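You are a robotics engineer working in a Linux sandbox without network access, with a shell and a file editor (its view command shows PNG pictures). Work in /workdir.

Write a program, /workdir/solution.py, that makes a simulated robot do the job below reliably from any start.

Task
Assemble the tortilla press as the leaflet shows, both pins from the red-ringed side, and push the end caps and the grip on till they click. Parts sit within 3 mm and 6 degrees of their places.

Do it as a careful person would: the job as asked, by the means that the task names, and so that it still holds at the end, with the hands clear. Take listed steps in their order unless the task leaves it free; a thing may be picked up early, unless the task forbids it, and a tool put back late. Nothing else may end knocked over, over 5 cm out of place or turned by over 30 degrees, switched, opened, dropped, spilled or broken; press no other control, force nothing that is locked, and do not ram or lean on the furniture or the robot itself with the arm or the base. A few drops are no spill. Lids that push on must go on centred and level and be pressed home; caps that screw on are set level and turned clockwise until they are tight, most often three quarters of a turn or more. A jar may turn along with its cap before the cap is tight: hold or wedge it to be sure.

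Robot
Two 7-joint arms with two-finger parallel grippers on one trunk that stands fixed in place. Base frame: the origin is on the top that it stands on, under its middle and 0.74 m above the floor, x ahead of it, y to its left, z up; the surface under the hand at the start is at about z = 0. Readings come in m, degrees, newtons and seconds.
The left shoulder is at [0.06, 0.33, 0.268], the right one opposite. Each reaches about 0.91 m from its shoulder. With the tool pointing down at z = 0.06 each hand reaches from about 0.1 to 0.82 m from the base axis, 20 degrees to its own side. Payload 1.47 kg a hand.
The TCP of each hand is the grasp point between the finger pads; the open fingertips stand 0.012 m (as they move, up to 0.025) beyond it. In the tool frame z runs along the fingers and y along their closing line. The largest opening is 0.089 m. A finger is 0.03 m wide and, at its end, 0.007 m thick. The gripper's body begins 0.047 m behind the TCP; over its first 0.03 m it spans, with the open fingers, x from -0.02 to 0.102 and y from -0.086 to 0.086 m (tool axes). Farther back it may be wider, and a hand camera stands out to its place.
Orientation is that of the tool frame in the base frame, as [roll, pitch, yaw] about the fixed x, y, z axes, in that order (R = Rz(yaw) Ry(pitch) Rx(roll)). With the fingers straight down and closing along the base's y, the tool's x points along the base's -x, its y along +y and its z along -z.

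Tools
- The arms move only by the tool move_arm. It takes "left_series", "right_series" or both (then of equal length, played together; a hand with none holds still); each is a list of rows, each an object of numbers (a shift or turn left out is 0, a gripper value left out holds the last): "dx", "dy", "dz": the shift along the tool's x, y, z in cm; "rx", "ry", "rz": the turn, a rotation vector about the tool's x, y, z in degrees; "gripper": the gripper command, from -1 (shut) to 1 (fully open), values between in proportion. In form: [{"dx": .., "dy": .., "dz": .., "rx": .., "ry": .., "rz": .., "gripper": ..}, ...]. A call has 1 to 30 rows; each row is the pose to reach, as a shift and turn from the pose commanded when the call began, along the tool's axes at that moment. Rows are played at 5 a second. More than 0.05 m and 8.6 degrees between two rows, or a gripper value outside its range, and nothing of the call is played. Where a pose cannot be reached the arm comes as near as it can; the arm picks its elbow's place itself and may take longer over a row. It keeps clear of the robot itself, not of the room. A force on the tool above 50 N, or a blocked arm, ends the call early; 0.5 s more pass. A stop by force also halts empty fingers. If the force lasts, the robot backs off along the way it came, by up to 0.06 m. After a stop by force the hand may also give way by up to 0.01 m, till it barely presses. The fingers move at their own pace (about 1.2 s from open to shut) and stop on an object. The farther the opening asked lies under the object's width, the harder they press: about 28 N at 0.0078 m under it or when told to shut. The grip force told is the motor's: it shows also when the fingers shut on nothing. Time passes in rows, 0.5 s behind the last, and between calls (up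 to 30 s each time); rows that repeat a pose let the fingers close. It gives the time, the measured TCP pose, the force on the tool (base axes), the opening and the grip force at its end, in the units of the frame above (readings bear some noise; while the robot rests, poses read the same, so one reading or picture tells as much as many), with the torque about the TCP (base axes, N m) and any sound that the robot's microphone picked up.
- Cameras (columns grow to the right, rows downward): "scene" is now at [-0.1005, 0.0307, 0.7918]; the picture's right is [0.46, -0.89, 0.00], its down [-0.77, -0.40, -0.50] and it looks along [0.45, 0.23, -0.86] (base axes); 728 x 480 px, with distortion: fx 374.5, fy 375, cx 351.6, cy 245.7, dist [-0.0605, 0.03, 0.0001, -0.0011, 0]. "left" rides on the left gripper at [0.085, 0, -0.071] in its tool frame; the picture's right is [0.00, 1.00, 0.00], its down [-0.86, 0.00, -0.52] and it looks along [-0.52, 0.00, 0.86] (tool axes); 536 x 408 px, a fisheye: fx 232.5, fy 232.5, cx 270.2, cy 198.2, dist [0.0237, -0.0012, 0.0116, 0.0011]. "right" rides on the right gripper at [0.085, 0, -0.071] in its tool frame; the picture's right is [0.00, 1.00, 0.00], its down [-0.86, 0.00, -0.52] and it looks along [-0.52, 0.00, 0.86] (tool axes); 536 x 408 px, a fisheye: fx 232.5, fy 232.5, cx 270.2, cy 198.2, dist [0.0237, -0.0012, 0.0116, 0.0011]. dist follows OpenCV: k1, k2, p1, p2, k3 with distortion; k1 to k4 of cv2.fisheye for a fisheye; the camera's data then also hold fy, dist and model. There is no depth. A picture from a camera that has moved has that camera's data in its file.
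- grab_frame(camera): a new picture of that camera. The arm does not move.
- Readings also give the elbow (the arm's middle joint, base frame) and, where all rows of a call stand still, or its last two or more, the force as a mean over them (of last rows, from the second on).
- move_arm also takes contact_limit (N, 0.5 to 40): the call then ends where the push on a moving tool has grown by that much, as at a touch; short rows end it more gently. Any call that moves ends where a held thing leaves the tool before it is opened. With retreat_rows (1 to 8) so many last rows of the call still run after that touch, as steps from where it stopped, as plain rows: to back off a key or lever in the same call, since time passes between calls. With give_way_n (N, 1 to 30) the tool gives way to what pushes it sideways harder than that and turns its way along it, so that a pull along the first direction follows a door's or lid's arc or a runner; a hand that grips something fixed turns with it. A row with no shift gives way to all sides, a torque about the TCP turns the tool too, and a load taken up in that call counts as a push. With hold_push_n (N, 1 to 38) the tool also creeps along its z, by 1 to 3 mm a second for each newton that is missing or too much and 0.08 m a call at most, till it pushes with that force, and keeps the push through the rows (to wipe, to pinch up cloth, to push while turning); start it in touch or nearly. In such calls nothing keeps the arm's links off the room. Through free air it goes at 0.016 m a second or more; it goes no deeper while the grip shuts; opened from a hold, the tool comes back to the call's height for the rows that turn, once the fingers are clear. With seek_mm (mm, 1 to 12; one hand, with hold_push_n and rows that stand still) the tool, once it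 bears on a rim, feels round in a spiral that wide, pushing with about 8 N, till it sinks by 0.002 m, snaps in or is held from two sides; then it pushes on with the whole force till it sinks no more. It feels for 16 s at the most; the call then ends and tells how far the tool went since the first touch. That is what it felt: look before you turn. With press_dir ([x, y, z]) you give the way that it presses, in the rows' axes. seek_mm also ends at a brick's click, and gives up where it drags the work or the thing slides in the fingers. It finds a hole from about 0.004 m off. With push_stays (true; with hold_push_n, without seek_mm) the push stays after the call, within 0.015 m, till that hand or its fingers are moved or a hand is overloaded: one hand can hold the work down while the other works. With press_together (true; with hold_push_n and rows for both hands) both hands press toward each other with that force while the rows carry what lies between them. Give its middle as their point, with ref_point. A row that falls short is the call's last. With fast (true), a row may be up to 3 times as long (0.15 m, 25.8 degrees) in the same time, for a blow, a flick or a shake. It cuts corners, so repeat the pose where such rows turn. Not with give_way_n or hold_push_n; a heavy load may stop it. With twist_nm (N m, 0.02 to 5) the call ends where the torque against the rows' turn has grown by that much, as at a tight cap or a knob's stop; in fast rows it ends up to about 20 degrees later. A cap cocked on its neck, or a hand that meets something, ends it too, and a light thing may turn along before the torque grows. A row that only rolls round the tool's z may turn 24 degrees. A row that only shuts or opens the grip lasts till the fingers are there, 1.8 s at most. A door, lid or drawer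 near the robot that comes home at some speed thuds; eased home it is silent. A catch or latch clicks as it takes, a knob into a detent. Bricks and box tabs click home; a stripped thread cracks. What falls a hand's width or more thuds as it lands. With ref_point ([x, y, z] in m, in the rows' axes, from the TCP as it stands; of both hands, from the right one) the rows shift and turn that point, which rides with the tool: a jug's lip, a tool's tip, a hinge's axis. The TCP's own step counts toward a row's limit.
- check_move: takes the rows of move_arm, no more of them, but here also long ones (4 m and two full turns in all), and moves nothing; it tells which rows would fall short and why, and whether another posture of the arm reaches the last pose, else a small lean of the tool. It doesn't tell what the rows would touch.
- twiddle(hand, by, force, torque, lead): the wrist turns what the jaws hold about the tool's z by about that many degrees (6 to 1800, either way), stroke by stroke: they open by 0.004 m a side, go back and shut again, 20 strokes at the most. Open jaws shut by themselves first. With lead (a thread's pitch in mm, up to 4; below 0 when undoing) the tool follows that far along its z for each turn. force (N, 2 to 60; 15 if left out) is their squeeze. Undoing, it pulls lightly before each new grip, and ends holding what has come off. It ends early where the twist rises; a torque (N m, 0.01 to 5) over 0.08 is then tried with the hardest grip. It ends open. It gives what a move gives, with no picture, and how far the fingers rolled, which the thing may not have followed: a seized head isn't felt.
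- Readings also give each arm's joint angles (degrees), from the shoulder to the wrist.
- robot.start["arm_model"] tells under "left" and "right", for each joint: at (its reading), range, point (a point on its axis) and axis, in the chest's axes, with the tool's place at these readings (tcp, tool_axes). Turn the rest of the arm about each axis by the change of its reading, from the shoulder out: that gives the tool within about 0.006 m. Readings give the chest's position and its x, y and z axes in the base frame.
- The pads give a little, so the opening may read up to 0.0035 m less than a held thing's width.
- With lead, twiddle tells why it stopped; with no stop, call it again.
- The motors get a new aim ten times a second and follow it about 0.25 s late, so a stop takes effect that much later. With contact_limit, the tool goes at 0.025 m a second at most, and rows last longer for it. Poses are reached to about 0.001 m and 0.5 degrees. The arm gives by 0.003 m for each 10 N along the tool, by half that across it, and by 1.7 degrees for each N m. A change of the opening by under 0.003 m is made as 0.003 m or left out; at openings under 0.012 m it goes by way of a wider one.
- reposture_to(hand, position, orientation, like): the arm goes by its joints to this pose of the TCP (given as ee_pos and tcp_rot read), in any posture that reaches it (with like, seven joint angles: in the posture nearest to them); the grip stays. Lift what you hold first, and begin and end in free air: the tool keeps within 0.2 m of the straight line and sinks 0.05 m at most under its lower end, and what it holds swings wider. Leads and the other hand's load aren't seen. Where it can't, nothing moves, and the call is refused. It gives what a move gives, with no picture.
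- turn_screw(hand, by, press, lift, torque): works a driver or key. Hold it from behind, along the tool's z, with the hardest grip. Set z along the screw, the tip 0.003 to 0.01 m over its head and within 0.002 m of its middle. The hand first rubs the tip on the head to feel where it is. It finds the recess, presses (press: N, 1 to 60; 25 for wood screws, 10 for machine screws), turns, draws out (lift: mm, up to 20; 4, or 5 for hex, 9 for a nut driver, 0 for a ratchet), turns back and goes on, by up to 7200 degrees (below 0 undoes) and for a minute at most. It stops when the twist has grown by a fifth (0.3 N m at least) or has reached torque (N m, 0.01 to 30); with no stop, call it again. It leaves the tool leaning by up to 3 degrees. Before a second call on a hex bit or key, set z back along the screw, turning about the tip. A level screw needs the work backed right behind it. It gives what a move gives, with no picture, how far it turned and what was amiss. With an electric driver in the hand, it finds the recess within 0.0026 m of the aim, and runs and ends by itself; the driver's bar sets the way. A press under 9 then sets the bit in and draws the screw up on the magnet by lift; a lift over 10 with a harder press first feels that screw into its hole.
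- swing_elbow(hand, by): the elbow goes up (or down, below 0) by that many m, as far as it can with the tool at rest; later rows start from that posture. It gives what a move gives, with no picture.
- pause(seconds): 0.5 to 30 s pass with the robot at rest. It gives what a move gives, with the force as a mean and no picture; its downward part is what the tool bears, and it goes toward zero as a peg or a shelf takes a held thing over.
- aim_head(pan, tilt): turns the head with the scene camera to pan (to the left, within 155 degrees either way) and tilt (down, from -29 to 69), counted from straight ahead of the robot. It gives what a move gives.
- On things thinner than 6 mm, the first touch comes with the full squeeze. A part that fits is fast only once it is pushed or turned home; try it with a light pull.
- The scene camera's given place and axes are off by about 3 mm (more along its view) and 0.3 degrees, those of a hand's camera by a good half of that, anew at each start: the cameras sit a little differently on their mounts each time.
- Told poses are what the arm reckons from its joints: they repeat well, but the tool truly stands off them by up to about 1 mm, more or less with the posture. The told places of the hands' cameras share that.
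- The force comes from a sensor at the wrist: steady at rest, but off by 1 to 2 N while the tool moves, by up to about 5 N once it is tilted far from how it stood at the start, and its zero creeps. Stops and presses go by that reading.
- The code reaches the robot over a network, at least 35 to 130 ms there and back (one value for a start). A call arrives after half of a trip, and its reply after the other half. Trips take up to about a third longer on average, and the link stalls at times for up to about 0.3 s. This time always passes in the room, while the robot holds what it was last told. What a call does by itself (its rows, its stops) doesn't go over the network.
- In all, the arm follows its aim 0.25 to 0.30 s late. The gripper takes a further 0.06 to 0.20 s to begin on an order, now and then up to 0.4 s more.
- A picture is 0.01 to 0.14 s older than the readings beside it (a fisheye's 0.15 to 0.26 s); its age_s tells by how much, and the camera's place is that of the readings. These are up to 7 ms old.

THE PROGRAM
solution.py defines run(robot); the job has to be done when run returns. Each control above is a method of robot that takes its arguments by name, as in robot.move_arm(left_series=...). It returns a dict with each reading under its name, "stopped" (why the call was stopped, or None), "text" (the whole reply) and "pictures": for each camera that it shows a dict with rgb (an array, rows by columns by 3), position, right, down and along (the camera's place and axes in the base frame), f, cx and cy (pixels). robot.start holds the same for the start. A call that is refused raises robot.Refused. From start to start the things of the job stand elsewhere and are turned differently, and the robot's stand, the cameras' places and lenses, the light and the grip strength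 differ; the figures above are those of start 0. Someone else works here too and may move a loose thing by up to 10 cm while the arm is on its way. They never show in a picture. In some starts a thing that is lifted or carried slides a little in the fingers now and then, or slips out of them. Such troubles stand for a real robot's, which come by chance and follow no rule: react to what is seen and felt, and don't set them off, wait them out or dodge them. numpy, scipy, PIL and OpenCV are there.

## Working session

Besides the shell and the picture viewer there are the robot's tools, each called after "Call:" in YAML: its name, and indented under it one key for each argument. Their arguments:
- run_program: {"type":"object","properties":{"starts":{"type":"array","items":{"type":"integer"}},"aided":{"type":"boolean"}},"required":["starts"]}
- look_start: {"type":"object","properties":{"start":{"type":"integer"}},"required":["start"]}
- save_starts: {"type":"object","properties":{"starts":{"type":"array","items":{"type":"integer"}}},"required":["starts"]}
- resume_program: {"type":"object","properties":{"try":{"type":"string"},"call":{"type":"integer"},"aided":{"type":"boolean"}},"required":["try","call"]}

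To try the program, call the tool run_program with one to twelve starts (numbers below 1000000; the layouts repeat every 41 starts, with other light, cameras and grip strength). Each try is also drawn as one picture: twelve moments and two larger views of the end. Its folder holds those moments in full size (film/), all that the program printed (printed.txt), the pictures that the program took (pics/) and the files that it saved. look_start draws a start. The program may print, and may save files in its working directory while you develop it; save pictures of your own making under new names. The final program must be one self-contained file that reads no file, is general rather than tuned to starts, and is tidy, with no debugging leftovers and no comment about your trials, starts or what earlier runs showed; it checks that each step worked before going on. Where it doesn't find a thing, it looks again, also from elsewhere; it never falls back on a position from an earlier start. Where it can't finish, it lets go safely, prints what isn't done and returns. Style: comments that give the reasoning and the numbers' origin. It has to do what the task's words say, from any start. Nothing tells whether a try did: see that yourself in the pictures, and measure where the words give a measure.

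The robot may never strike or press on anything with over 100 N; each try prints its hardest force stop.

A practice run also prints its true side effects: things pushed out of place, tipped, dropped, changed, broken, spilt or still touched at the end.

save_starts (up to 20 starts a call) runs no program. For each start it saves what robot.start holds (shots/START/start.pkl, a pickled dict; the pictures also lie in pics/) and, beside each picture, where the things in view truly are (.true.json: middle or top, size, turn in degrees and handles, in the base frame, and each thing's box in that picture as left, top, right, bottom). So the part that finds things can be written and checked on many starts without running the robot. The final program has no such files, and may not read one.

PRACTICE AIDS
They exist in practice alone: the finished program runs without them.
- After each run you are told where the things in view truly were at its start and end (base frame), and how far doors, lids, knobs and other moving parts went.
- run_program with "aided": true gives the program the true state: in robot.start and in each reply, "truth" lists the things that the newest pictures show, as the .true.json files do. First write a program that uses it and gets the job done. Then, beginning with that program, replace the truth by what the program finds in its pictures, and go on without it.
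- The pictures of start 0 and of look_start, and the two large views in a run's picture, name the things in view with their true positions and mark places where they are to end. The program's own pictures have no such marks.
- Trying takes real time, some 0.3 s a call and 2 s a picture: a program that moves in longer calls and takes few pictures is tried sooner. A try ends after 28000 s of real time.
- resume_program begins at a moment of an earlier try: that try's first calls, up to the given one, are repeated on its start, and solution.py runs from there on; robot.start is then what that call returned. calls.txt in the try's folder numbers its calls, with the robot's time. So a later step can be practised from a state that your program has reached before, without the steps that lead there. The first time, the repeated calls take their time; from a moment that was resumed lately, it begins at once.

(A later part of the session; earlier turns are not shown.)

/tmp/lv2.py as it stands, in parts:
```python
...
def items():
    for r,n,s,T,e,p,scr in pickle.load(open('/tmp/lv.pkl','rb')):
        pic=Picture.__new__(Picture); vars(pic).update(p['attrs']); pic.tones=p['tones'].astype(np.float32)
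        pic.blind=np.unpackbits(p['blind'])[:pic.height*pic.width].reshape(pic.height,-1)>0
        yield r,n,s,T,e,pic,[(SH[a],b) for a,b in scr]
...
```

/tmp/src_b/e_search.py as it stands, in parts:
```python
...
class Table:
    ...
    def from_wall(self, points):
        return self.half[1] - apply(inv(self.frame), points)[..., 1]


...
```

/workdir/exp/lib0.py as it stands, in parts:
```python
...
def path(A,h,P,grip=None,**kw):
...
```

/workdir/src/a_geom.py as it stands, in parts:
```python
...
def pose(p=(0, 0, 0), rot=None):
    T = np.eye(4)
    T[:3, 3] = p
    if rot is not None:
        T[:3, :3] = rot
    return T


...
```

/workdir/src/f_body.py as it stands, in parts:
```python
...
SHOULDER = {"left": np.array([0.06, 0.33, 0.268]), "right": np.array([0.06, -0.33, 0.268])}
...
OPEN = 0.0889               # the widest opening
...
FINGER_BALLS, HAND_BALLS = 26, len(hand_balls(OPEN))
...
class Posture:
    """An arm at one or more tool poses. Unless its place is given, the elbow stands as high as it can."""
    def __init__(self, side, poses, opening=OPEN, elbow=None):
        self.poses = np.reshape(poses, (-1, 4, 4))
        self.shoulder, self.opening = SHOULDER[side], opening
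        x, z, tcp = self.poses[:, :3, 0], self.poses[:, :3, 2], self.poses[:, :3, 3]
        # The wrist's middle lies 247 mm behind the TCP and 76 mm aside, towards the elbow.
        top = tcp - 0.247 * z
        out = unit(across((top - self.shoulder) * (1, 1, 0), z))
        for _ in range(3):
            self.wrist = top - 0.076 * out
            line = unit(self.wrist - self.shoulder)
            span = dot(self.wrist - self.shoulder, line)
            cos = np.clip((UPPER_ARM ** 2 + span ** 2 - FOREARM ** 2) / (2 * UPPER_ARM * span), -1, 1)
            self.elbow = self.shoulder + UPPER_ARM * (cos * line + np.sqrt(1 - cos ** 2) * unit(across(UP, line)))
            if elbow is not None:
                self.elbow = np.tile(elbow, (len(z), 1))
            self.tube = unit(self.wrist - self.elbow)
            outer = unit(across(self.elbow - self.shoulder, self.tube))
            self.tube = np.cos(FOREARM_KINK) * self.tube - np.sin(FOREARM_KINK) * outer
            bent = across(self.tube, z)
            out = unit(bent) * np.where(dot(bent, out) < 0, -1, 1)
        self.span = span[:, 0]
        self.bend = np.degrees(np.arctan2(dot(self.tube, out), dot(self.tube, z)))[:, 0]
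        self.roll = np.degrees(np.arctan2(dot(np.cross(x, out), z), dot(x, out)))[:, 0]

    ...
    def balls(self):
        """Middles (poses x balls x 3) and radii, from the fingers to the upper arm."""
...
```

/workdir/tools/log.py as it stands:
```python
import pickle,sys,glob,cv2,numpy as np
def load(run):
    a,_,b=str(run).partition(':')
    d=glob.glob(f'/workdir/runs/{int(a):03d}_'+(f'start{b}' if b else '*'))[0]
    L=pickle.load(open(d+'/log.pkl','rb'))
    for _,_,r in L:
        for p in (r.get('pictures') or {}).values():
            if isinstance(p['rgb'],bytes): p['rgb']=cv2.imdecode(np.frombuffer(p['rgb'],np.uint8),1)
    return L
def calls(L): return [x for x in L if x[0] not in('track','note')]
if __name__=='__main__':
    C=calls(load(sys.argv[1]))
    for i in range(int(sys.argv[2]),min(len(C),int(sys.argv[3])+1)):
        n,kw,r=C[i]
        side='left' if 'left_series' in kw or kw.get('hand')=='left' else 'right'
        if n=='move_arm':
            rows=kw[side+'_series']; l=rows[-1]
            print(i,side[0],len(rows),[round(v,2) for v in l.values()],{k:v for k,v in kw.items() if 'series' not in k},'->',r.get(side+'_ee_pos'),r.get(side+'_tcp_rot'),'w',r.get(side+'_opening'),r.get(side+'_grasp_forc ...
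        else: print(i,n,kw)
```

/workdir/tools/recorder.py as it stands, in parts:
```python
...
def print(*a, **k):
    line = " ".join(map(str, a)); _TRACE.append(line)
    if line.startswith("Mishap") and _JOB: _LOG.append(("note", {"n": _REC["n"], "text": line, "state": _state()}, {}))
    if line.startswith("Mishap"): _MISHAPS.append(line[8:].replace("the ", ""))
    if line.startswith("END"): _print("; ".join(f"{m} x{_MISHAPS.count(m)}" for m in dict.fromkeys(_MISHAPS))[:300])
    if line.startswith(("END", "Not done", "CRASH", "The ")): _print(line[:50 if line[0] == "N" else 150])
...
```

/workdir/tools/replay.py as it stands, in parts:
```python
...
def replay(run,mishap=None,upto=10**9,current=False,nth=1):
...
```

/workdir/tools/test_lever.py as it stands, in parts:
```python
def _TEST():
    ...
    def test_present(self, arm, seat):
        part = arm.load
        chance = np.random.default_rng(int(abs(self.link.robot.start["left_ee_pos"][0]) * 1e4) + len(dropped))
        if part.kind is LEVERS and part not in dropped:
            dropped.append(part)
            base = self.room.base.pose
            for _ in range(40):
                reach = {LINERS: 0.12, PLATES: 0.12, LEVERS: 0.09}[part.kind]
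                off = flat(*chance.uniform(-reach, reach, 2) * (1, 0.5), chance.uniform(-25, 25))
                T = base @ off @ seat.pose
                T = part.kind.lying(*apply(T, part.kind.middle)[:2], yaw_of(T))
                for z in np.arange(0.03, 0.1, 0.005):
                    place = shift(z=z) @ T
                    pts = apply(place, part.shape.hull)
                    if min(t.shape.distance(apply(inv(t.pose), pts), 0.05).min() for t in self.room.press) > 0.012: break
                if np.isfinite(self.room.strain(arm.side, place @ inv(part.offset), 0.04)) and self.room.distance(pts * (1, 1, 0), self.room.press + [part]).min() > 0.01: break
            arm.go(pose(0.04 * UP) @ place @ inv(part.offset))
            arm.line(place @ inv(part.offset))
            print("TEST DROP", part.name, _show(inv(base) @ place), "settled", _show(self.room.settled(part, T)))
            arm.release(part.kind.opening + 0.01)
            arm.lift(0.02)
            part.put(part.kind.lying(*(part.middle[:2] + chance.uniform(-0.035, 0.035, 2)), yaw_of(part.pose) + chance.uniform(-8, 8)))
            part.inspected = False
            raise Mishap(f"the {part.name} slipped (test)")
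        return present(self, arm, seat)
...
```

```bash
cd /workdir; cat src/i_plan.py; export OMP_NUM_THREADS=1 OPENBLAS_NUM_THREADS=1; python3 tools/log.py 32:103 0 37 j | cut -c1-220 | grep -v "grab_frame\|aim_head"
```

```text
# ----------------------------------------------------------------------------
# Planning: which hand and grasp for each step, and where the press has to stand for them
# ----------------------------------------------------------------------------

HOVER = 0.05 * UP       # above a grasp: the fingertips are then clear of all loose parts


class Seat:
    """Where a part belongs in the press's frame, and where it stands off before it goes in (mm)."""

    def __init__(self, kind, place, stand_off, yaw=0):
        self.kind, self.pose = kind, pose(np.array(place) * MM) @ turn("z", yaw)
        self.stand_off = np.array(stand_off) * MM
        # It arrives with its underside at 85 mm, clear of the tall ears' 72 mm.
        self.arrival = self.stand_off + UP * (0.085 - self.pose[2, 3] - self.stand_off[2] - kind.shape.low[2])

    def at(self, T):
        """The same seat, aimed for a little otherwise."""
        seat = copy.copy(self)
        seat.pose = T
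        return seat

    def outward(self, press):
        return press[:3, :3] @ self.stand_off

    def holds(self, part):
        """Whether the part is in the seat, with a margin for the measuring to the 3 mm and 6 degrees allowed."""
        off = apply(part.offset, self.kind.middle) - apply(self.pose, self.kind.middle)
        return np.hypot(*off[:2]) < 2.3 * MM and gap(part.offset, self.pose)[1] < 4

    def way(self, press):
        return np.array([press @ moved(self.pose, by) for by in (self.arrival, self.stand_off, 0 * UP, HOVER)])


LINER_SEAT = Seat(LINERS, (0, 0, 24), (0, 0, 10))
PLATE_SEAT = Seat(PLATES, (0, 0, 28), (0, 0, 26))
LEVER_SEAT = Seat(LEVERS, (0, 115, 62), (0, 0, 24))
GRIP_SEAT = Seat(GRIPS, (0, -59, 62), (0, -68, 0), 90)
PIN_SEATS = [Seat(PINS, np.add(hinge, (22.7, 0, 0.3)), (68, 0, 0)) for hinge in (HINGE, PIVOT)]
CAP_SEATS = [Seat(CAPS, np.add(hinge, (-23, 0, -0.3)), (-22, 0, 0)) for hinge in (HINGE, PIVOT)]
SEATS = [LINER_SEAT, PLATE_SEAT, LEVER_SEAT, GRIP_SEAT] + PIN_SEATS + CAP_SEATS

# Tool poses in the press's frame: the wide open jaws over a pin's head and its cap; the jaws on
# a tall ear, to hold the press; the jaws on the far tongue, to draw it along.
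SQUEEZES = [grasps(hinge, [90, -90], (0, 12, -12, 24, -24), 9, 83) for hinge in (HINGE, PIVOT)]
HOLDS = [G for x in (26, -26) for G in grasps(np.add(PIVOT, (x, 0, 0)), [0, 180], (0, 12, -12, 24), 8, 21)]
TOWS = grasps((0, 112, 19), [90, -90], [0], 7, 44)
HOLD_OPENING, TOW_OPENING = 0.035, 0.062


def leaning(poses):
    """A cost for the fingers' lean: upright grasps have the most pad on the part."""
    return 4 * (1 + np.asarray(poses)[..., 2, 2])


class Planner:
    def __init__(self, room):
        self.room = room

    def picking(self, side, part, grasps, places):
        """The cost of gripping the part, per place where it might lie and per grasp."""
        poses = np.reshape(places, (-1, 1, 4, 4)) @ np.array(grasps)
        strain = self.room.strain(side, [poses, pose(HOVER) @ poses], part.kind.opening,
                                  [part, self.room.rest] + (self.room.press if part.carrier else [])).max(0)
        if part.carrier is self.room.base and part.kind is LEVERS:
            # Fallen onto the press, the lever may lie so close to the rib or an ear that no finger fits between.
            strain += self.room.strain(side, pose(0.006 * UP) @ poses, part.kind.opening, [part])
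        return strain + leaning(grasps)

    def seating(self, side, seat):
        """The cost of bringing a part to its seat, per fitting grasp."""
        poses = seat.way(self.room.base.pose)[:, None] @ np.array(seat.kind.fitting)
        cost = self.room.strain(side, poses, seat.kind.opening, self.room.press).max(0)
        if seat is GRIP_SEAT and np.isfinite(cost).any():
            cost += self.holding(side, poses[2]).min(1)
        return cost

    def working(self, side, tools, opening):
        """The cost of each of the tool poses at the press."""
        poses = self.room.base.pose @ np.array(tools)
        return self.room.strain(side, [poses, pose(HOVER) @ poses], opening, self.room.press).max(0) + leaning(tools)

    def holding(self, side, poses):
        """The cost of each hold for the other hand, per pose of this one."""
        other = OTHER[side]
        free = apart(Posture(side, poses, GRIPS.opening).balls(),
                     Posture(other, self.room.base.pose @ np.array(HOLDS), HOLD_OPENING).balls()) - 0.03
        return self.working(other, HOLDS, HOLD_OPENING) + np.where(free > 0, ramp(free, 0.04), np.inf)

    def direct(self, part, seat):
        """The ways to take the part straight to its seat, as (cost, side, grasp), the best first."""
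        ways = []
        for side in SHOULDER:
            costs = self.picking(side, part, part.kind.fitting, part.pose)[0] + self.seating(side, seat)
            ways += [(cost, side, G) for cost, G in zip(costs, part.kind.fitting) if np.isfinite(cost)]
        return sorted(ways, key=lambda way: way[0])

    def spots(self, part):
        """Free places on the table for the part, the nearest first."""
        table = self.room.table
        places = np.array([table.frame @ part.kind.lying(x, y, yaw)
                           for x in np.arange(-table.half[0], table.half[0], 0.05)
                           for y in np.arange(-table.half[1], table.half[1], 0.05) for yaw in range(0, 360, 45)])
        places = places[np.argsort(np.linalg.norm(places[:, :2, 3] - part.pose[:2, 3], axis=1))]
        for batch in np.array_split(places, 20):
            hulls = part.shape.hull @ batch[:, :3, :3].transpose(0, 2, 1) + batch[:, None, :3, 3]
            free = batch[self.room.distance(hulls, [part]).min(1) > 0.035]
            if len(free):
                yield free

    def resting_place(self, side, part):
        """Where to put the load down: where it came from, or else nearby."""
        G = [inv(part.offset)]
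        if part.home is not None and self.picking(side, part, G, pose(0.004 * UP) @ part.home).min() < 4:
            return part.home
        for places in self.spots(part):
            costs = self.picking(side, part, G, pose(0.006 * UP) @ places)[:, 0]
            if costs.min() < leaning(part.offset) + 0.5:
                return places[costs.argmin()]
        raise Mishap(f"there is no room to lay the {part.name} down")

    def lay_aside(self, part, seat, holds):
        """Where to lay the part with one of the holds (cost, side, grasp), so that it can go
        straight to its seat from there. Gives (cost, side, grasp, place), or None."""
        seating, best = {side: self.seating(side, seat) for side in SHOULDER}, (np.inf,)
        for rank, places in enumerate(self.spots(part)):
            if best[0] < 0.1 * rank + min(hold[0] for hold in holds) + min(map(min, seating.values())) + 0.2:
                break
            onward = np.min([(self.picking(side, part, part.kind.fitting, places) + seating[side]).min(1)
                             for side in SHOULDER], 0)
            places, onward = places[np.isfinite(onward)], onward[np.isfinite(onward)]
            for cost, side, G in holds if len(places) else ():
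                costs = cost + 0.1 * rank + onward + self.picking(side, part, [G], places)[:, 0]
                if costs.min() < best[0]:
                    best = costs.min(), side, G, places[costs.argmin()]
        return best if np.isfinite(best[0]) else None

    def handover(self, side, part):
        """A free spot over which the other hand can take the lever by its other flanks, both hands leaning
        by 45 degrees. Gives the two tool poses and the lever's pose as the other hand has it."""
        G, other, opening = inv(part.offset), OTHER[side], part.kind.opening
        # The fingers are 30 mm wide; they keep 25 or 35 mm apart on the bar.
        y = apply(G, 0.02 * UP)[1] / MM
        takes = [H for by in (55, 65) for H in grasps((0, y - by if y > -100 else y + by, 0), [90, -90], [0], 5, 12)]
        best = (np.inf,)
        for places in self.spots(part):
            for roll, H, height in itertools.product((45, -45), takes, (0.1, 0.16)):
                held, taken = (pose(height * UP) @ places @ turn("y", angle) for angle in (-roll, roll))
                costs = self.room.strain(side, held @ G, opening) + self.room.strain(
                    other, [taken @ H, taken @ H @ shift(z=-0.05)], opening).max(0)
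                for k in np.argsort(costs)[:3]:
                    giving, taking = held[k] @ G, taken[k] @ H
                    if costs[k] < best[0] and apart(Posture(side, giving, opening).balls(),
                                                    Posture(other, taking, opening).balls()) > 0.01:
                        best = costs[k], giving, taking, taken[k]
            if best[0] < 0.5:
                break
        if not np.isfinite(best[0]):
            raise Mishap("the hands can't meet to turn the lever")
        return best[1:]

    def holds(self, part):
        """All the ways to lift the part, as (cost, side, grasp), the best first."""
        grasps = part.kind.grasps + (part.kind.spare if part.carrier else [])
        ways = [(cost, side, G) for side in SHOULDER
                for cost, G in zip(self.picking(side, part, grasps, part.pose)[0], grasps)]
        return sorted((way for way in ways if np.isfinite(way[0])), key=lambda way: way[0])

    def remaining(self, place, pickings, limit):
        """The cost of the steps to come with the press at that place, or 4 mm off it: it shifts a little as it
        is worked on. Infinite if that is over the limit."""
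        room, worst = self.room, 0
        for x, y in ((4, 0), (-4, 0), (0, 4), (0, -4)):
            with room.supposing():
                room.base.put(place @ shift(x * MM, y * MM))
                total = 0
                for k in (4, 6, 2, 5, 7, 3):
                    part, seat = room.parts[k], SEATS[k]
                    if part.carrier is None:
                        total += min((self.seating(side, seat) + pickings[part, side]).min() for side in SHOULDER)
                        part.put(room.base.pose @ seat.pose, room.base)
                    if part.kind is CAPS:
                        total += min(self.working(side, SQUEEZES[k - 6], OPEN).min() for side in SHOULDER)
                    if total > limit:
                        return np.inf
            worst = max(worst, total)
        return worst

    def work_place(self):
        """If the arms can't do the rest well where the press stands: the side, the tool pose
        on the press and the press's poses on the way to a better place. Else None."""
        start = self.room.base.pose
        # A part that can't go straight to its seat has to be laid down between. A pin could roll away then.
        pickings = {(part, side): np.minimum(self.picking(side, part, part.kind.fitting, part.pose)[0],
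                                             4 if part.kind is PINS else 0.5)
                    for part in self.room.parts[2:] for side in SHOULDER}
        best, way = self.remaining(start, pickings, np.inf), None
        moves = [(2 + 6 * np.hypot(x, y) + abs(yaw) / 60, moved(start @ turn("z", yaw), (x, y, 0)))
                 for x in np.arange(-0.2, 0.21, 0.04) for y in np.arange(-0.28, 0.29, 0.04)
                 for yaw in range(-90, 91, 15)]
        for cost, goal in sorted(moves, key=lambda move: move[0]):
            if cost >= best:
                break
            if not self.stands_free([goal]):
                continue
            cost += self.remaining(goal, pickings, best - cost)
            if cost < best:
                strain, *tow = self.tow(goal)
                if cost + strain < best:
                    best, way = cost + strain, tow
        return way

    def stands_free(self, places):
        hull = np.vstack([apply(inv(self.room.base.pose) @ t.pose, t.shape.hull[::2]) for t in self.room.press])
        return self.room.distance(np.array([apply(T, hull) for T in places]), self.room.press).min() > 0.012

    def tow(self, goal):
        """Drawn by its far tongue, the press turns about a point 40 mm to the other side of its middle,
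        like a cart. So it is turned, moved along its y and turned again; the jaws then bear no twist."""
        base, start, axle = self.room.base, self.room.base.pose, shift(0, -0.04, 0)
        a, b = start @ axle, goal @ axle
        course = wrap(2 * (heading(b[:2, 3] - a[:2, 3]) - heading(a[:2, 1]))) / 2 if gap(a, b)[0] > 0.01 else 0
        stations = [a, a @ turn("z", course), pose(b[:3, 3], (a @ turn("z", course))[:3, :3]), b]
        places = [start] + [T @ inv(axle) for A, B in zip(stations, stations[1:]) for T in steps(A, B, 0.01, 4)]
        best = np.inf, None, None, places
        if self.stands_free(places[3::2]):
            for side, G in itertools.product(SHOULDER, TOWS):
                poses = np.array(places) @ G
                with self.room.supposing():
                    base.put(shift(0, 0, -1))
                    cost = self.room.strain(side, [poses, pose(HOVER) @ poses], TOW_OPENING).max()
                if cost < best[0] and np.ptp(Posture(side, poses).roll) < 180:
                    best = cost, side, G, places
        return best
0 start {}
9 r 8 [10.16, 21.91, 2.68, 0.05, -0.09, -34.27, 1.0] {} -> [0.3748, -0.1984, 0.2433] [180.0, 0.2, -145.6] w 0.0888 0.1 F [0.2, -0.1, -0.3] 9.8   [-34.0, -39.9, 46.3, 137.6, 28.8, 74.4, 141.9]
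10 r 7 [8.08, 15.39, 2.35, 0.01, -0.07, -29.99, 1.0] {} -> [0.2217, -0.1174, 0.2193] [-179.7, 0.1, -115.8] w 0.0888 0.1 F [0.0, 0.0, -0.2] 11.9   [-3.6, -60.6, 43.2, 150.9, 36.8, 82.8, 131.9]
11 r 7 [6.46, 10.38, 2.01, -0.01, -0.05, -25.7, 1.0] {} -> [0.1004, -0.1311, 0.1992] [-179.7, 0.1, -90.0] w 0.0888 0.1 F [0.1, 0.0, -0.1] 13.9   [23.1, -79.3, 39.8, 161.1, 39.0, 93.6, 125.2]
13 l 7 [3.25, 20.63, -8.12, 0.09, 8.25, -1.03, 1.0] {} -> [0.4304, 0.2106, 0.4124] [-179.9, -8.2, -178.8] w 0.0888 0.0 F [-0.1, 0.1, -0.1] 16.7   [15.6, -8.0, 0.5, 94.0, 2.6, 101.8, -162.4]
14 l 7 [12.22, 8.76, 10.64, 2.7, -7.82, -35.89, 1.0] {} -> [0.2933, 0.2943, 0.3238] [-179.8, -0.1, -142.8] w 0.0888 0.0 F [0.1, -0.2, 0.0] 19.5   [6.7, -48.5, 1.1, 139.9, 1.0, 88.5, -135.4]
15 l 7 [-1.97, 7.52, 4.35, 0.17, -0.07, -50.03, 1.0] {} -> [0.2635, 0.3664, 0.28] [180.0, -0.4, -93.0] w 0.0888 0.0 F [0.3, 0.0, -0.1] 21.5   [-13.0, -56.7, 1.5, 150.5, 1.6, 86.2, -105.2]
16 l 7 [-4.7, 5.05, 4.34, 0.1, -0.07, -50.03, 1.0] {} -> [0.2148, 0.4165, 0.2366] [179.8, -0.2, -43.0] w 0.0888 0.1 F [0.0, 0.0, 0.1] 24.4   [-33.4, -66.0, 2.6, 160.7, 2.6, 85.3, -75.6]
17 l 7 [-4.99, 1.62, 3.73, 0.03, -0.06, -42.88, 1.0] {} -> [0.1679, 0.4385, 0.1992] [180.0, -0.3, 0.1] w 0.0888 0.0 F [0.0, 0.0, 0.0] 26.4   [-50.8, -75.8, 4.0, 169.5, 4.1, 86.1, -50.0]
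19 r 7 [16.42, -15.16, 0.01, -0.09, 0.15, 34.96, 1.0] {} -> [0.2517, -0.295, 0.1994] [-179.9, -0.2, -125.0] w 0.0888 0.1 F [0.0, 0.0, -0.2] 29.0   [-13.5, -64.9, 19.6, 164.8, 17.8, 79.3, 116.6]
20 swing_elbow {'hand': 'right', 'by': 0.026922784580793217}
21 r 6 [15.02, -5.17, -0.02, -0.09, 0.06, 24.97, 1.0] {} -> [0.2086, -0.4477, 0.2008] [-179.8, 0.0, -149.9] w 0.0888 0.1 F [-0.2, 0.2, 0.2] 32.0   [-27.6, -64.0, -8.7, 165.8, -8.1, 77.9, 120.1]
23 r 6 [-11.93, -13.71, 0.01, -0.04, -0.04, 0.04, 1.0] {} -> [0.3809, -0.5059, 0.1997] [-179.9, -0.1, -149.8] w 0.0888 0.1 F [-0.1, 0.0, -0.2] 34.6   [-20.0, -18.4, -8.2, 140.3, -3.2, 57.9, 123.7]
24 r 6 [-16.45, -9.79, 0.0, -0.04, -0.04, 0.04, 1.0] {} -> [0.572, -0.5081, 0.1989] [179.9, -0.2, -149.9] w 0.0888 0.1 F [-0.2, -0.1, -0.3] 36.4   [-15.2, 15.3, -4.4, 102.5, 1.2, 62.4, 129.9]
25 r 5 [-12.97, -3.81, 0.0, -0.03, -0.03, 0.03, 1.0] {} -> [0.7032, -0.4763, 0.199] [180.0, -0.1, -149.9] w 0.0888 0.0 F [-0.1, 0.0, -0.2] 38.2   [-10.9, 41.4, -3.2, 62.6, 2.1, 76.1, 136.1]
27 r 6 [-0.93, 18.94, 1.38, 0.07, -0.05, -21.15, 1.0] {} -> [0.6166, -0.3086, 0.1859] [-179.7, 0.2, -129.1] w 0.0888 0.1 F [0.1, -0.3, -0.3] 51.7   [0.4, 18.4, 2.1, 100.5, -0.9, 60.8, 131.9]
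28 r 6 [-1.13, 16.71, 1.38, 0.04, -0.05, -21.15, 1.0] {} -> [0.4935, -0.1938, 0.1722] [-180.0, 0.1, -107.7] w 0.0888 0.0 F [0.1, 0.1, -0.3] 53.6   [7.8, 0.8, 9.6, 125.7, -0.1, 53.5, 125.2]
29 r 6 [-1.14, 12.35, 1.14, 0.02, -0.05, -17.62, 1.0] {} -> [0.3792, -0.1464, 0.1602] [-179.7, -0.1, -90.3] w 0.0888 0.1 F [0.1, -0.1, -0.3] 55.4   [14.7, -14.9, 15.0, 143.9, 4.7, 50.4, 116.5]
31 r 7 [5.71, -4.22, 2.98, -0.03, -0.17, -50.01, -0.1] {} -> [0.4221, -0.2031, 0.1304] [-180.0, 0.3, -40.2] w 0.0407 0.1 F [0.1, -0.1, -0.4] 60.8   [14.7, -7.9, 4.5, 143.0, 1.3, 45.0, 58.4]
32 r 7 [6.7, 3.08, 2.95, -0.05, -0.1, -50.01, -0.1] {} -> [0.4528, -0.2696, 0.1008] [-179.8, 0.3, 9.8] w 0.0403 0.1 F [0.2, -0.1, -0.4] 62.9   [11.9, -1.6, -3.2, 142.0, 0.1, 39.9, -1.2]
33 r 6 [0.56, 5.4, 2.11, -0.05, -0.03, -35.72, -0.1] {} -> [0.4681, -0.322, 0.0794] [-179.6, 0.1, 45.6] w 0.0403 0.2 F [0.2, 0.1, -0.3] 64.7   [7.6, 3.3, -6.5, 140.6, 0.9, 36.5, -45.2]
35 r 12 [-0.07, 0.18, 4.97, -0.45, 0.16, 0.67] {'contact_limit': 6} -> [0.4683, -0.3234, 0.0296] [179.6, -0.4, 45.0] w 0.0403 0.1 F [0.1, 0.0, -0.4] 67.9   [7.1, 10.8, -5.9, 142.3, 2.5, 26.4, -45.9]
36 r 1 [0.0, 0.0, 0.0, 0.0, 0.0, 0.0, -1.0] {} -> [0.4683, -0.3234, 0.0297] [179.6, -0.4, 45.0] w 0.0259 23.9 F [0.3, 0.0, -0.2] 69.2   [7.1, 10.8, -5.9, 142.4, 2.5, 26.4, -45.9]
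37 r 1 [0.0, 0.0, 0.0, 0.0, 0.0, 0.0] {} -> [0.4683, -0.3234, 0.0297] [179.6, -0.4, 45.0] w 0.0259 23.5 F [0.2, 0.0, -0.2] 70.0   [7.1, 10.8, -5.9, 142.4, 2.5, 26.4, -45.9]
```

```bash
cd /workdir; cat src/j_sight.py | sed -n 1,215p; cat tools/replay.py; cat tools/elbow.py | head -40
```

```text
# ----------------------------------------------------------------------------
# Looking: finding the things, and measuring them again before each use
# ----------------------------------------------------------------------------

# The share of a thing's edges that must show where they should: to find it, and to know it again.
# Plain parts show nearly all of theirs; on the base, metal often stands against metal.
FOUND = {BASES: 0.45, PLATES: 0.6, LINERS: 0.75, LEVERS: 0.6, GRIPS: 0.75, PINS: 0.6, CAPS: 0.75}
KNOWN = {BASES: 0.45, PLATES: 0.6, LINERS: 0.7, LEVERS: 0.4, GRIPS: 0.7, PINS: 0.6, CAPS: 0.78}


class Sight:
    def __init__(self, link, room, arms):
        self.link, self.room, self.arms = link, room, arms
        self.mounts = {side: np.eye(4) for side in arms}
        self.finger_views = {side: [] for side in arms}

    def look(self, camera):
        """A picture with its camera's true place, and with the robot's own body masked out.
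        Its `near` twin is for what the hand holds, which nothing but that hand can hide."""
        data = self.link.call("grab_frame", camera=camera)["pictures"][camera]
        picture = Picture(data)
        if camera in self.arms:
            self.arms[camera].pose = picture.frame @ inv(CAMERA)
            self.calibrate(self.arms[camera], data)
            picture.frame = picture.frame @ self.mounts[camera]
            picture.cover(apply(self.arms[camera].pose, piece) for piece in hand_outline(self.arms[camera].opening))
        picture.near = copy.copy(picture)
        for arm in self.arms.values():
            middles, radii = arm.posture.balls()
            first = -6 if arm.side == camera else 0
            picture.cover_balls(middles[0, first:], radii[first:])
            picture.cover(apply(shift(*SHOULDER[arm.side][:2]), solid.corners) for solid in COLUMN.solids)
        picture.cover(solid.corners for solid in POLE.solids)
        return picture

    def calibrate(self, arm, data):
        """The cameras sit up to 3 mm off on their mounts. The open fingers show by how much."""
        views, nominal = self.finger_views[arm.side], pose(CAMERA[:3, 3])
        if arm.opening > OPEN - 0.5 * MM and len(views) < 5:
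            views.append(Picture(data, CAMERA))
            seen = Fit(FINGER_EDGES, nominal, views, (2, 2, 2, 0.17, 0.17, 0.17), 16).pose
            self.mounts[arm.side] = inv(CAMERA) @ nominal @ inv(seen) @ CAMERA

    def look_round(self):
        pictures = []
        for pan in (-45, 0, 45):
            self.link.call("aim_head", pan=pan, tilt=60)
            pictures.append(self.look("scene"))
        return pictures

    def view(self, points, normal, height):
        """Takes a hand that holds nothing large to where it sees the most of a face at these points, and looks."""
        options, aim = [], points.mean(0) * (1, 1, 0) + height * UP
        offsets = np.linspace(-1, 1, 5) * (0.08 + height)
        # The hands stay ahead of the robot's feet; between these and the camera's pole it is too tight.
        aim[0] = max(aim[0], 0.1)
        poses = np.array([upright(aim + (x, y, 0), yaw) for x in offsets for y in offsets for yaw in range(0, 360, 30)
                          if aim[0] + x >= 0.1])
        for side, arm in self.arms.items():
            if arm.gripping and (arm.load is None or arm.load.kind in (LINERS, PLATES)):
                continue
            lens, posture, gain = copy.copy(self.finger_views[side][0]), Posture(side, poses), []
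            lens.cover(hand_outline(OPEN))
            for T in poses:
                lens.frame = T @ CAMERA
                shown = lens.shows(lens.project(points), border=40) & ~POLE.hides(lens.frame[:3, 3], points)
                gain.append(np.mean(np.sqrt(lens.density(points, normal)) * shown))
            cost = (self.room.strain(side, poses, OPEN) + np.abs(posture.roll - arm.posture.roll[0]) / 400
                    + np.linalg.norm(poses[:, :3, 3] - arm.pose[:3, 3], axis=1) - 25 * (height + 0.07) * np.array(gain))
            if arm.other.gripping:
                cost += 2
                cost[apart(posture.balls(), arm.other.posture.balls())[:, 0] < 0.04] = np.inf
            options += [(c, side, T) for c, T, g in zip(cost, poses, gain) if np.isfinite(c) and g > 0]
        for _ in range(4):
            if not options:
                break
            _, side, T = min(options, key=lambda option: option[0])
            with contextlib.suppress(Mishap):
                self.arms[side].go(T, None if self.arms[side].gripping else OPEN)
                return self.look(side)
            options = [option for option in options if option[1] != side or gap(option[2], T)[0] > 0.02]
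        return None

    def fill_in(self, pictures, sought=None):
        """Adds the hands' views of those stretches of the table that the pictures miss or show too small:
        of the wide ones, or, for a thing that is still sought, of every nook."""
        room, table = self.room, self.room.table
        points = Plan([], table.frame, table.half, 0.01).points
        wanted = np.min([np.linalg.norm((points - s)[..., :2], axis=-1) for s in SHOULDER.values()], 0) < 0.75
        if sought:
            screens = self.screens([sought])
            wanted &= room.distance(points, [sought]) > 0.01
        else:
            screens = [(LEAFLET, room.leaflet.pose)]
            wanted &= room.distance(points, room.parts + [room.base, room.rest]) > 0.03
            wanted &= apply(inv(room.leaflet.pose), points)[..., 1] < 0
        for _ in range(8 if sought else 5):
            # A cap needs some 6 pixels across to be noticed.
            wanted &= Plan(pictures, table.frame, table.half, 0.01, screens).density < 0.08
            if not ndimage.binary_erosion(wanted, np.ones((1, 1) if sought else (3, 3))).any():
                break
            unseen = ndimage.gaussian_filter(wanted.astype(float), 5) * wanted
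            near = wanted & (np.linalg.norm(points - points.reshape(-1, 3)[unseen.argmax()], axis=-1) < 0.15)
            pictures = pictures + list(filter(None, [self.view(points[near][::3], UP, 0.2)]))
            wanted &= ~near
        return pictures

    def survey(self):
        room = self.room
        pictures = [self.look(side) for side in self.arms] + self.look_round()
        room.table = Table(pictures)
        room.leaflet.put(find_leaflet(pictures, room.table).pose)
        room.table.face(room.leaflet.pose)
        missing = self.search([room.base] + room.parts, self.fill_in(pictures))
        for thing in missing:
            self.find(thing)
        self.place_rest()

    def place_rest(self):
        """The rest, wood on wood, hardly shows. It stands under the shafts of the two pins, 59 mm apart."""
        a, b = (part for part in self.room.parts if part.kind is PINS)
        if a.carrier is b.carrier is None and abs(np.linalg.norm(a.middle - b.middle) - 0.059) < 0.01:
            yaw = heading(a.middle - b.middle) + 90
            yaw += 180 * (abs(wrap(yaw - yaw_of(a.pose + b.pose))) > 90)
            self.room.rest.put(flat(*(a.middle + b.middle)[:2] / 2, yaw) @ pose(-PINS.middle))

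    def screens(self, but):
        return [(t.shape, t.pose) for t in self.room.things if t not in but and t is not self.room.rest]

    def search(self, things, pictures, around=None):
        """Looks for things all over the table, or within 0.14 m of a point. Gives those not found."""
        room, missing = self.room, list(things)
        frame, half = room.table.frame, room.table.half + 0.05
        if around is not None:
            frame, half = shift(*around[:2]), (0.3, 0.3)
        # The large things go first, to be masked out for the small ones. The three discs look alike
        # from afar, so each disc goes to the thing whose edges it fits best.
        for kinds in ((BASES, PLATES, LINERS), (LEVERS,), (GRIPS,), (PINS,), (CAPS,)):
            offers, unknown = [], missing + [t for t in room.parts if t.carrier in missing]
            for kind in kinds:
                if any(thing.kind is kind for thing in missing):
                    plan = Plan(pictures, frame @ shift(z=kind.level), half, screens=self.screens(unknown))
                    allowed = np.minimum(room.table.inside(plan.points),
                                         LEAFLET.distance(apply(inv(room.leaflet.pose), plan.points), 0.05)) > 0.02
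                    if around is not None:
                        allowed &= np.linalg.norm((plan.points - around)[..., :2], axis=-1) < 0.14
                    offers += self.offers(kind, plan, allowed, pictures, self.screens(unknown))
            taken = []
            for _, kind, T in sorted(offers, key=lambda offer: -offer[0]):
                thing = next((t for t in missing if t.kind is kind), None)
                if thing and all(np.linalg.norm(apply(T, kind.middle) - t.middle) > 0.6 * t.kind.size for t in taken):
                    thing.put(T)
                    thing.inspected = kind in (LINERS, PLATES)
                    missing.remove(thing)
                    taken.append(thing)
        return missing

    def stances(self, kind, spot):
        """One view hardly tells a pin's height. It is on the rest, unless that is known to stand elsewhere."""
        rest = self.room.rest
        if kind is PINS and (rest.offset is None or np.linalg.norm(
                np.abs(apply(inv(rest.pose), spot))[:2] - (0.008, 0.029)) < 0.02):
            return [1]
        return range(len(kind.stances))

    def offers(self, kind, plan, allowed, pictures, screens):
        """Fits at the likeliest places. The footprint of a pin's head or a cap doesn't tell its direction. A pin's
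        head fits either way round, so the amount of its matching edges decides, not their share."""
        def fitted(T):
            return Fit(kind.shape, T, [picture], (6, 6, 0, 0, 0, 10), 16 if riders else 8, screens,
                       level(T @ pose(kind.middle)), riders)

        merit = Fit.evidence if kind is PINS else lambda fit: fit.score
        riders = self.room.riders if kind is BASES else ()
        all_round = {PINS: range(0, 360, 8), CAPS: range(0, 360, 30)}.get(kind)
        matches = plan.matches(kind.shape, kind.middle, kind.colour, allowed, 3, 360 if all_round else 6)
        for score, x, y, yaws in (match for match in matches if match[0] > 0.25):
            yaws = all_round or [*yaws[:3], yaws[0] + 180]
            if riders:
                # They blur the base's footprint, so its last pose and turns close to it are tried too.
                yaws += [yaw_of(self.room.base.pose) + turned for turned in range(-20, 21, 10)]
            poses = [kind.lying(x, y, yaw, stance) for stance in self.stances(kind, (x, y, 0)) for yaw in yaws]
            poses += [self.room.base.pose] if riders else []
            picture = max(pictures, key=lambda p: Edges(p, kind.shape, poses[0], 1, screens).weight.sum())
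            fit = max(map(fitted, poses), key=merit)
            fit = max(fit, fitted(kind.turned(fit.pose, 180)), key=merit)
            if fit.score > FOUND[kind]:
                yield score * fit.score, kind, fit.pose

    def search_near(self, thing, picture):
        """Whether the picture shows the thing near its last place. A large part may have fallen onto the press,
        and the press may have been moved meanwhile."""
        room, last = self.room, thing.pose
        beside_press = thing.kind in LARGE and np.linalg.norm((thing.middle - room.base.middle)[:2]) < 0.3
        found = not self.search([thing], [picture], thing.middle)
        if not beside_press or found and gap(thing.pose, room.settled(thing, thing.pose))[0] < 0.002:
            return found
        if not self.track_base(picture):
            with room.without(thing):
                self.search([room.base], [picture], room.base.middle)
        return self.search_on_press(thing, picture, last) or found

    def search_on_press(self, part, picture, last):
        """Tries the ways in which the part can lie on the press within 6 cm and 15 degrees of its last pose."""
        def fitted(x, y, yaw, spread, reach):
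            T = self.room.settled(part, kind.lying(x, y, yaw))
            return Fit(kind.shape, T, [picture], spread, reach, self.screens([part]), level(T @ pose(kind.middle)))

        kind, offsets = part.kind, np.arange(-0.06, 0.07, 0.02)
        fits = sorted((fitted(*apply(last, kind.middle)[:2] + (x, y), yaw_of(last) + turned, (10, 10, 0, 0, 0, 8), 16)
                       for x in offsets for y in offsets for turned in (0, 15, -15)), key=Fit.evidence)
        best = max((fitted(*apply(fit.pose, kind.middle)[:2], yaw_of(fit.pose), (5, 5, 2, 2, 2, 4), 8)
                    for fit in fits[-12:]), key=Fit.evidence)
"""Replays a run's calls to its own solution.py (or the current src). Stops at the k-th Mishap made; gives the frames."""
import sys,glob; sys.path.insert(0,'/workdir/tools')
from log import *
class Stop(BaseException): pass
class Fake:
    class Refused(Exception): pass
    def __init__(s,C,upto): s.C,s.k,s.start,s.upto=C,0,C[0][2],upto
    def __getattr__(s,name):
        def call(**kw):
            s.k+=1
            if s.k>=len(s.C) or s.k>s.upto: raise Stop('end')
            if s.C[s.k][0]!=name: raise Stop(f'diverged at {s.k}: {name} vs {s.C[s.k][0]}')
            if 'refused' in s.C[s.k][2]: raise s.Refused(s.C[s.k][2]['refused'])
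            return s.C[s.k][2]
        return call
def replay(run,mishap=None,upto=10**9,current=False,nth=1):
    a,b=run.split(':'); ns={'__name__':'sol'}
    src=''.join(open(f).read() for f in sorted(glob.glob('/workdir/src/*.py'))) if current else open(f'/workdir/runs/{int(a):03d}_start{b}/solution.py').read().split('# ---- development only')[0]
    exec(compile(src,'sol','exec'),ns); ns['print']=lambda *a,**k:None
    count=[0]
    def init(self,text):
        Exception.__init__(self,text)
        if mishap and mishap in text and not {'view','retire'}&{f.function for f in __import__('inspect').stack(0)}:
            count[0]+=1
            if count[0]==nth: raise Stop(text)
    ns['Mishap'].__init__=init
    robot=Fake(calls(load(run)),upto); job=ns['Job'](robot); frames={}
    try: job.assemble()
    except Stop as e:
        print('stopped at call',robot.k,e); tb=e.__traceback__
        while tb: frames[tb.tb_frame.f_code.co_name]=dict(tb.tb_frame.f_locals); tb=tb.tb_next
    np.set_printoptions(precision=3,suppress=True,linewidth=200)
    return ns,job,frames
"""Elbow's deviation from the natural one after each travel."""
import sys; sys.path.insert(0,'/workdir/tools')
from held import *
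rows=[]
for d in sorted(sum([glob.glob(f'/workdir/runs/{int(r):03d}_*') for r in sys.argv[1:]],[])):
    run=d.split('/')[-1].replace('_start',':'); C=calls(pickle.load(open(d+'/log.pkl','rb')))
    last={}
    for n,(name,kw,r) in enumerate(C):
        for side in SHOULDER:
            if side+'_ee_pos' not in r: continue
            T=pose(r[side+'_ee_pos'],Rotation.from_euler('xyz',r[side+'_tcp_rot'],True).as_matrix())
            P=Posture(side,T); dev=np.linalg.norm(P.elbow[0]-r[side+'_elbow'])
            if name=='move_arm' and side+'_series' in kw and side in last:
                T0,dev0,roll0=last[side]; ser=kw[side+'_series']
                pts=np.array([T0[:3,3]]+[apply(T0,np.array([x['dx'],x['dy'],x['dz']])/100) for x in ser])-SHOULDER[side]
                b=np.degrees(np.unwrap(np.arctan2(pts[:,1],pts[:,0])))*np.sign(SHOULDER[side][1]); rad=np.hypot(pts[:,0],pts[:,1])
                rows.append((dev-dev0,dev,dev0,run,n,side[0],len(ser),b[0],b[-1],rad.min(),roll0,P.roll[0],r[side+'_joint angles'][2]))
            last[side]=(T,dev,P.roll[0])
print(len(rows),np.percentile([r[1] for r in rows],[50,90,99,99.9]))
for r in sorted(rows,reverse=True)[:45]: print('%.2f %.2f %.2f %s #%d %s rows %d bearing %.0f>%.0f rmin %.2f roll %.0f>%.0f j3 %.0f'%r)
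pickle.dump(rows,open('/tmp/elbow.pkl','wb'))
```

```bash
cd /workdir; ls runs/032_start103/pics | head -30; ls runs/032_start103/film; sed -n 40,66p runs/032_start103/calls.txt | cut -c1-200
```

```text
000_left.json
000_left.png
000_right.json
000_right.png
000_scene.json
000_scene.png
001_left.json
001_left.png
002_right.json
002_right.png
004_scene.json
004_scene.png
006_scene.json
006_scene.png
008_scene.json
008_scene.png
013_right.json
013_right.png
021_left.json
021_left.png
026_right.json
026_right.png
031_right.json
031_right.png
036_right.json
036_right.png
041_right.json
041_right.png
051_right.json
051_right.png
00_0s.png
01_12s.png
02_61s.png
03_88s.png
04_102s.png
05_147s.png
06_186s.png
07_264s.png
08_328s.png
09_410s.png
10_563s.png
11_595s.png
40 75.5 s move_arm
41 77.3 s move_arm
42 77.4 s grab_frame
43 82.5 s move_arm
44 84.5 s move_arm
45 86.3 s move_arm
46 88.1 s move_arm
47 88.2 s grab_frame
48 90.8 s aim_head
49 90.9 s grab_frame
50 92.6 s aim_head
51 92.7 s grab_frame
52 94.3 s aim_head
53 94.5 s grab_frame
54 97.0 s move_arm
55 99.3 s move_arm
56 101.6 s move_arm
57 103.9 s move_arm
58 104.0 s grab_frame
59 106.9 s move_arm
60 108.2 s swing_elbow
61 110.3 s move_arm
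62 113.3 s move_arm
63 114.4 s swing_elbow
64 116.8 s move_arm
65 118.2 s swing_elbow
66 122.2 s reposture_to
```

```bash
cd /workdir; export OMP_NUM_THREADS=1 OPENBLAS_NUM_THREADS=1; cat > /tmp/a.py <<'E'
import sys; sys.path.insert(0,'/workdir/tools')
from replay import *
ns,job,fr=replay('32:103',upto=42)
ns.pop('print',None); globals().update({k:v for k,v in ns.items() if not k.startswith('__')})
room=job.room; t=room.table
print(t.frame,t.half,room.leaflet.pose, 'leaflet from wall',t.from_wall(room.leaflet.pose[:3,3]), 'origin from wall',t.from_wall(np.zeros(3)), 'shoulder',t.from_wall(SHOULDER['left']))
C=calls(load('32:103'))
for n in (0,13,14,15,16,17,43,44,45,46,54,55,56,57,59,60,61,62,63,64):
    r=C[n][2]; T=pose(r['left_ee_pos'],Rotation.from_euler('xyz',r['left_tcp_rot'],True).as_matrix())
    P=Posture('left',T,OPEN,r['left_elbow']); m,ra=P.balls(); g=t.from_wall(m[0])-ra
    print(n,r['left_elbow'],Posture('left',T).elbow[0],'gap',g.min().round(3),g.argmin()-HAND_BALLS,m[0,g.argmin()],'hand',g[:HAND_BALLS].min().round(3),g[:HAND_BALLS].argmin())
print(C[43][2]['text']); print(C[43][1])
print(C[62][2]['text'])
E
python3 /tmp/a.py
```

```text
stopped at call 43 end
[[ 0.707  0.707  0.     0.366]
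 [-0.707  0.707  0.    -0.125]
 [ 0.     0.     1.     0.   ]
 [ 0.     0.     0.     1.   ]] [0.648 0.423] [[ 0.649  0.761  0.     0.639]
 [-0.761  0.649  0.    -0.009]
 [ 0.     0.     1.     0.   ]
 [ 0.     0.     0.     1.   ]] leaflet from wall 0.1473688288174162 origin from wall 0.5931320343559643 shoulder 0.31736038969321073
0 [0.1361, 0.277, 0.5511] [0.132 0.272 0.551] gap 0.196 -12 [0.463 0.061 0.391] hand 0.196 28
13 [0.0709, 0.3269, 0.5651] [0.071 0.327 0.565] gap 0.062 -1 [0.466 0.212 0.657] hand 0.062 39
14 [-0.124, 0.351, 0.5011] [-0.123  0.357  0.502] gap 0.125 -1 [0.293 0.295 0.571] hand 0.125 39
15 [-0.1499, 0.2801, 0.4731] [-0.152  0.29   0.473] gap 0.082 -11 [0.321 0.364 0.34 ] hand 0.082 29
16 [-0.1439, 0.1929, 0.435] [-0.154  0.209  0.436] gap 0.062 -11 [0.254 0.459 0.296] hand 0.062 29
17 [-0.109, 0.1179, 0.3911] [-0.13   0.137  0.392] gap 0.079 -6 [0.25  0.439 0.272] hand 0.079 34
43 [-0.0929, 0.2258, 0.5011] [-0.111  0.272  0.505] gap 0.017 -11 [0.328 0.448 0.26 ] hand 0.017 29
44 [-0.0701, 0.2729, 0.5301] [-0.061  0.353  0.539] gap 0.074 -11 [0.4   0.296 0.26 ] hand 0.074 29
45 [-0.0471, 0.295, 0.544] [0.008 0.373 0.558] gap 0.217 9 [0.06  0.33  0.268] hand 0.223 29
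46 [-0.0321, 0.3031, 0.55] [0.05  0.351 0.565] gap 0.217 9 [0.06  0.33  0.268] hand 0.387 39
54 [0.043, 0.2809, 0.5609] [0.077 0.304 0.564] gap 0.217 9 [0.06  0.33  0.268] hand 0.347 29
55 [0.0419, 0.2729, 0.56] [0.079 0.308 0.564] gap 0.217 9 [0.06  0.33  0.268] hand 0.271 29
56 [0.044, 0.2611, 0.557] [0.082 0.311 0.564] gap 0.178 -6 [0.471 0.077 0.312] hand 0.178 34
57 [0.29, 0.2219, 0.424] [0.239 0.174 0.448] gap 0.135 4 [0.366 0.19  0.479] hand 0.164 34
59 [0.1301, 0.427, 0.541] [0.044 0.344 0.565] gap 0.109 5 [0.13  0.427 0.541] hand 0.183 34
60 [0.075, 0.3761, 0.5619] [0.045 0.343 0.565] gap 0.184 -6 [0.424 0.116 0.273] hand 0.184 34
61 [0.102, 0.436, 0.5431] [0.031 0.416 0.551] gap 0.123 5 [0.102 0.436 0.543] hand 0.353 34
62 [0.13, 0.5781, 0.417] [0.009 0.572 0.434] gap 0.002 5 [0.13  0.578 0.417] hand 0.31 34
63 [0.068, 0.5801, 0.4301] [0.01  0.572 0.434] gap 0.045 5 [0.068 0.58  0.43 ] hand 0.311 34
64 [0.1139, 0.3592, 0.5589] [0.06  0.33  0.566] gap 0.169 5 [0.114 0.359 0.559] hand 0.311 34
time_s: 82.5
left_ee_pos: [0.289, 0.4062, 0.2001]
left_tcp_rot: [179.7, -0.1, -43.0]
left_wrist_force: [-0.2, -0.6, 0.4]
left_ft_torque: [0.03, -0.03, -0.03]
left_opening: 0.0888
left_grasp_force: 0.1
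left_joint angles: [-31.0, -48.3, 11.0, 159.5, 9.0, 68.7, -69.9]
left_elbow: [-0.0929, 0.2258, 0.5011]
right_ee_pos: [0.4454, -0.2217, 0.1151]
right_tcp_rot: [-179.9, -0.3, 136.5]
right_wrist_force: [-0.4, 0.0, -0.5]
right_ft_torque: [-0.02, 0.04, -0.01]
right_opening: 0.0259
right_grasp_force: 24.3
right_joint angles: [18.9, -3.0, -3.4, 140.7, 0.1, 42.5, -121.0]
right_elbow: [0.096, -0.3211, 0.563]
left joints allow a turn about the tool's z of: [190.0, -310.0]
chest position: [-0.0, 0.0, 0.2681]
chest axes: [[1.0, 0.0, 0.0], [0.0, 1.0, 0.0], [0.0, 0.0, 1.0]]
head pan, tilt: [45.1, 60.0]
stops so far: 1, the hardest at 50 N
stopped in row 7 (left hand): the force on the tool passed its limit at 50 N (the readings are from after the stop); the commanded pose is now the measured one
{'left_series': [{'dx': 1.6769046784625679, 'dy': -0.0930995791885103, 'dz': 0.003920148561567527, 'rx': -0.027442214739363795, 'ry': -0.004911531194055572, 'rz': 6.250935801730384, 'gripper': 1.0}, {'dx': 3.4110824493619853, 'dy': -0.005927969923769094, 'dz': 0.007930948875650712, 'rx': -0.05378824401413817, 'ry': -0.009977426213303256, 'rz': 12.501875856945906, 'gripper': 1.0}, {'dx': 5.185634324058294, 'dy': 0.26848976086434884, 'dz': 0.011956314191491346, 'rx': -0.07902637827456059, 'ry': -0.015138229664416487, 'rz': 18.75282006694189, 'gripper': 1.0}, {'dx': 6.983003671404234, 'dy': 0.7356560369866483, 'dz': 0.01591862688767598, 'rx': -0.103144814557529, 'ry': -0.020334011993799975, 'rz': 25.003768331439492, 'gripper': 1.0}, {'dx': 8.785098767937491, 'dy': 1.3995453589218054, 'dz': 0.019739294210341374, 'rx': -0.12613160839711313, 'ry': -0.025504125303924634, 'rz': 31.254720547763004, 'gripper': 1.0}, {'dx': 10.573419723341807, 'dy': 2.262558770628742, 'dz': 0.023339314127004962, 'rx': -0.14797462402132802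, 'ry': -0.03058695046717845, 'rz': 37.50567660997368, 'gripper': 1.0}, {'dx': 12.329189002952786, 'dy': 3.3254885379317978, 'dz': 0.02663984778440709, 'rx': -0.16866148220605104, 'ry': -0.035519632342782825, 'rz': 43.75663640794316, 'gripper': 1.0}]}
time_s: 113.3
left_ee_pos: [0.0986, 0.1486, 0.206]
left_tcp_rot: [178.6, 0.3, 29.5]
left_wrist_force: [-0.4, -0.2, 0.6]
left_ft_torque: [0.02, -0.06, -0.01]
left_opening: 0.0888
left_grasp_force: 0.0
left_joint angles: [-78.0, 69.6, 161.9, 165.6, -17.7, 82.1, 127.2]
left_elbow: [0.13, 0.5781, 0.417]
right_ee_pos: [0.4456, -0.2216, 0.1159]
right_tcp_rot: [179.9, -0.2, 136.5]
right_wrist_force: [0.6, 0.0, -1.5]
right_ft_torque: [-0.04, 0.04, 0.0]
right_opening: 0.0259
right_grasp_force: 24.1
right_joint angles: [18.9, -3.1, -3.3, 140.8, 0.0, 42.4, -120.9]
right_elbow: [0.0951, -0.3208, 0.5631]
left joints allow a turn about the tool's z of: [170.0, -60.0]
the left forearm leant on something, up to 249 N
chest position: [0.0002, 0.0002, 0.2681]
chest axes: [[1.0, -0.0002, -0.0001], [0.0002, 1.0, 0.0], [0.0001, 0.0, 1.0]]
head pan, tilt: [45.0, 59.9]
hardest press of base, trunk or arm so far: 243 N
stops so far: 2, the hardest at 50 N
stopped in row 7 (left hand): the arm was blocked (forearm on something outside); the commanded pose is now the measured one
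```

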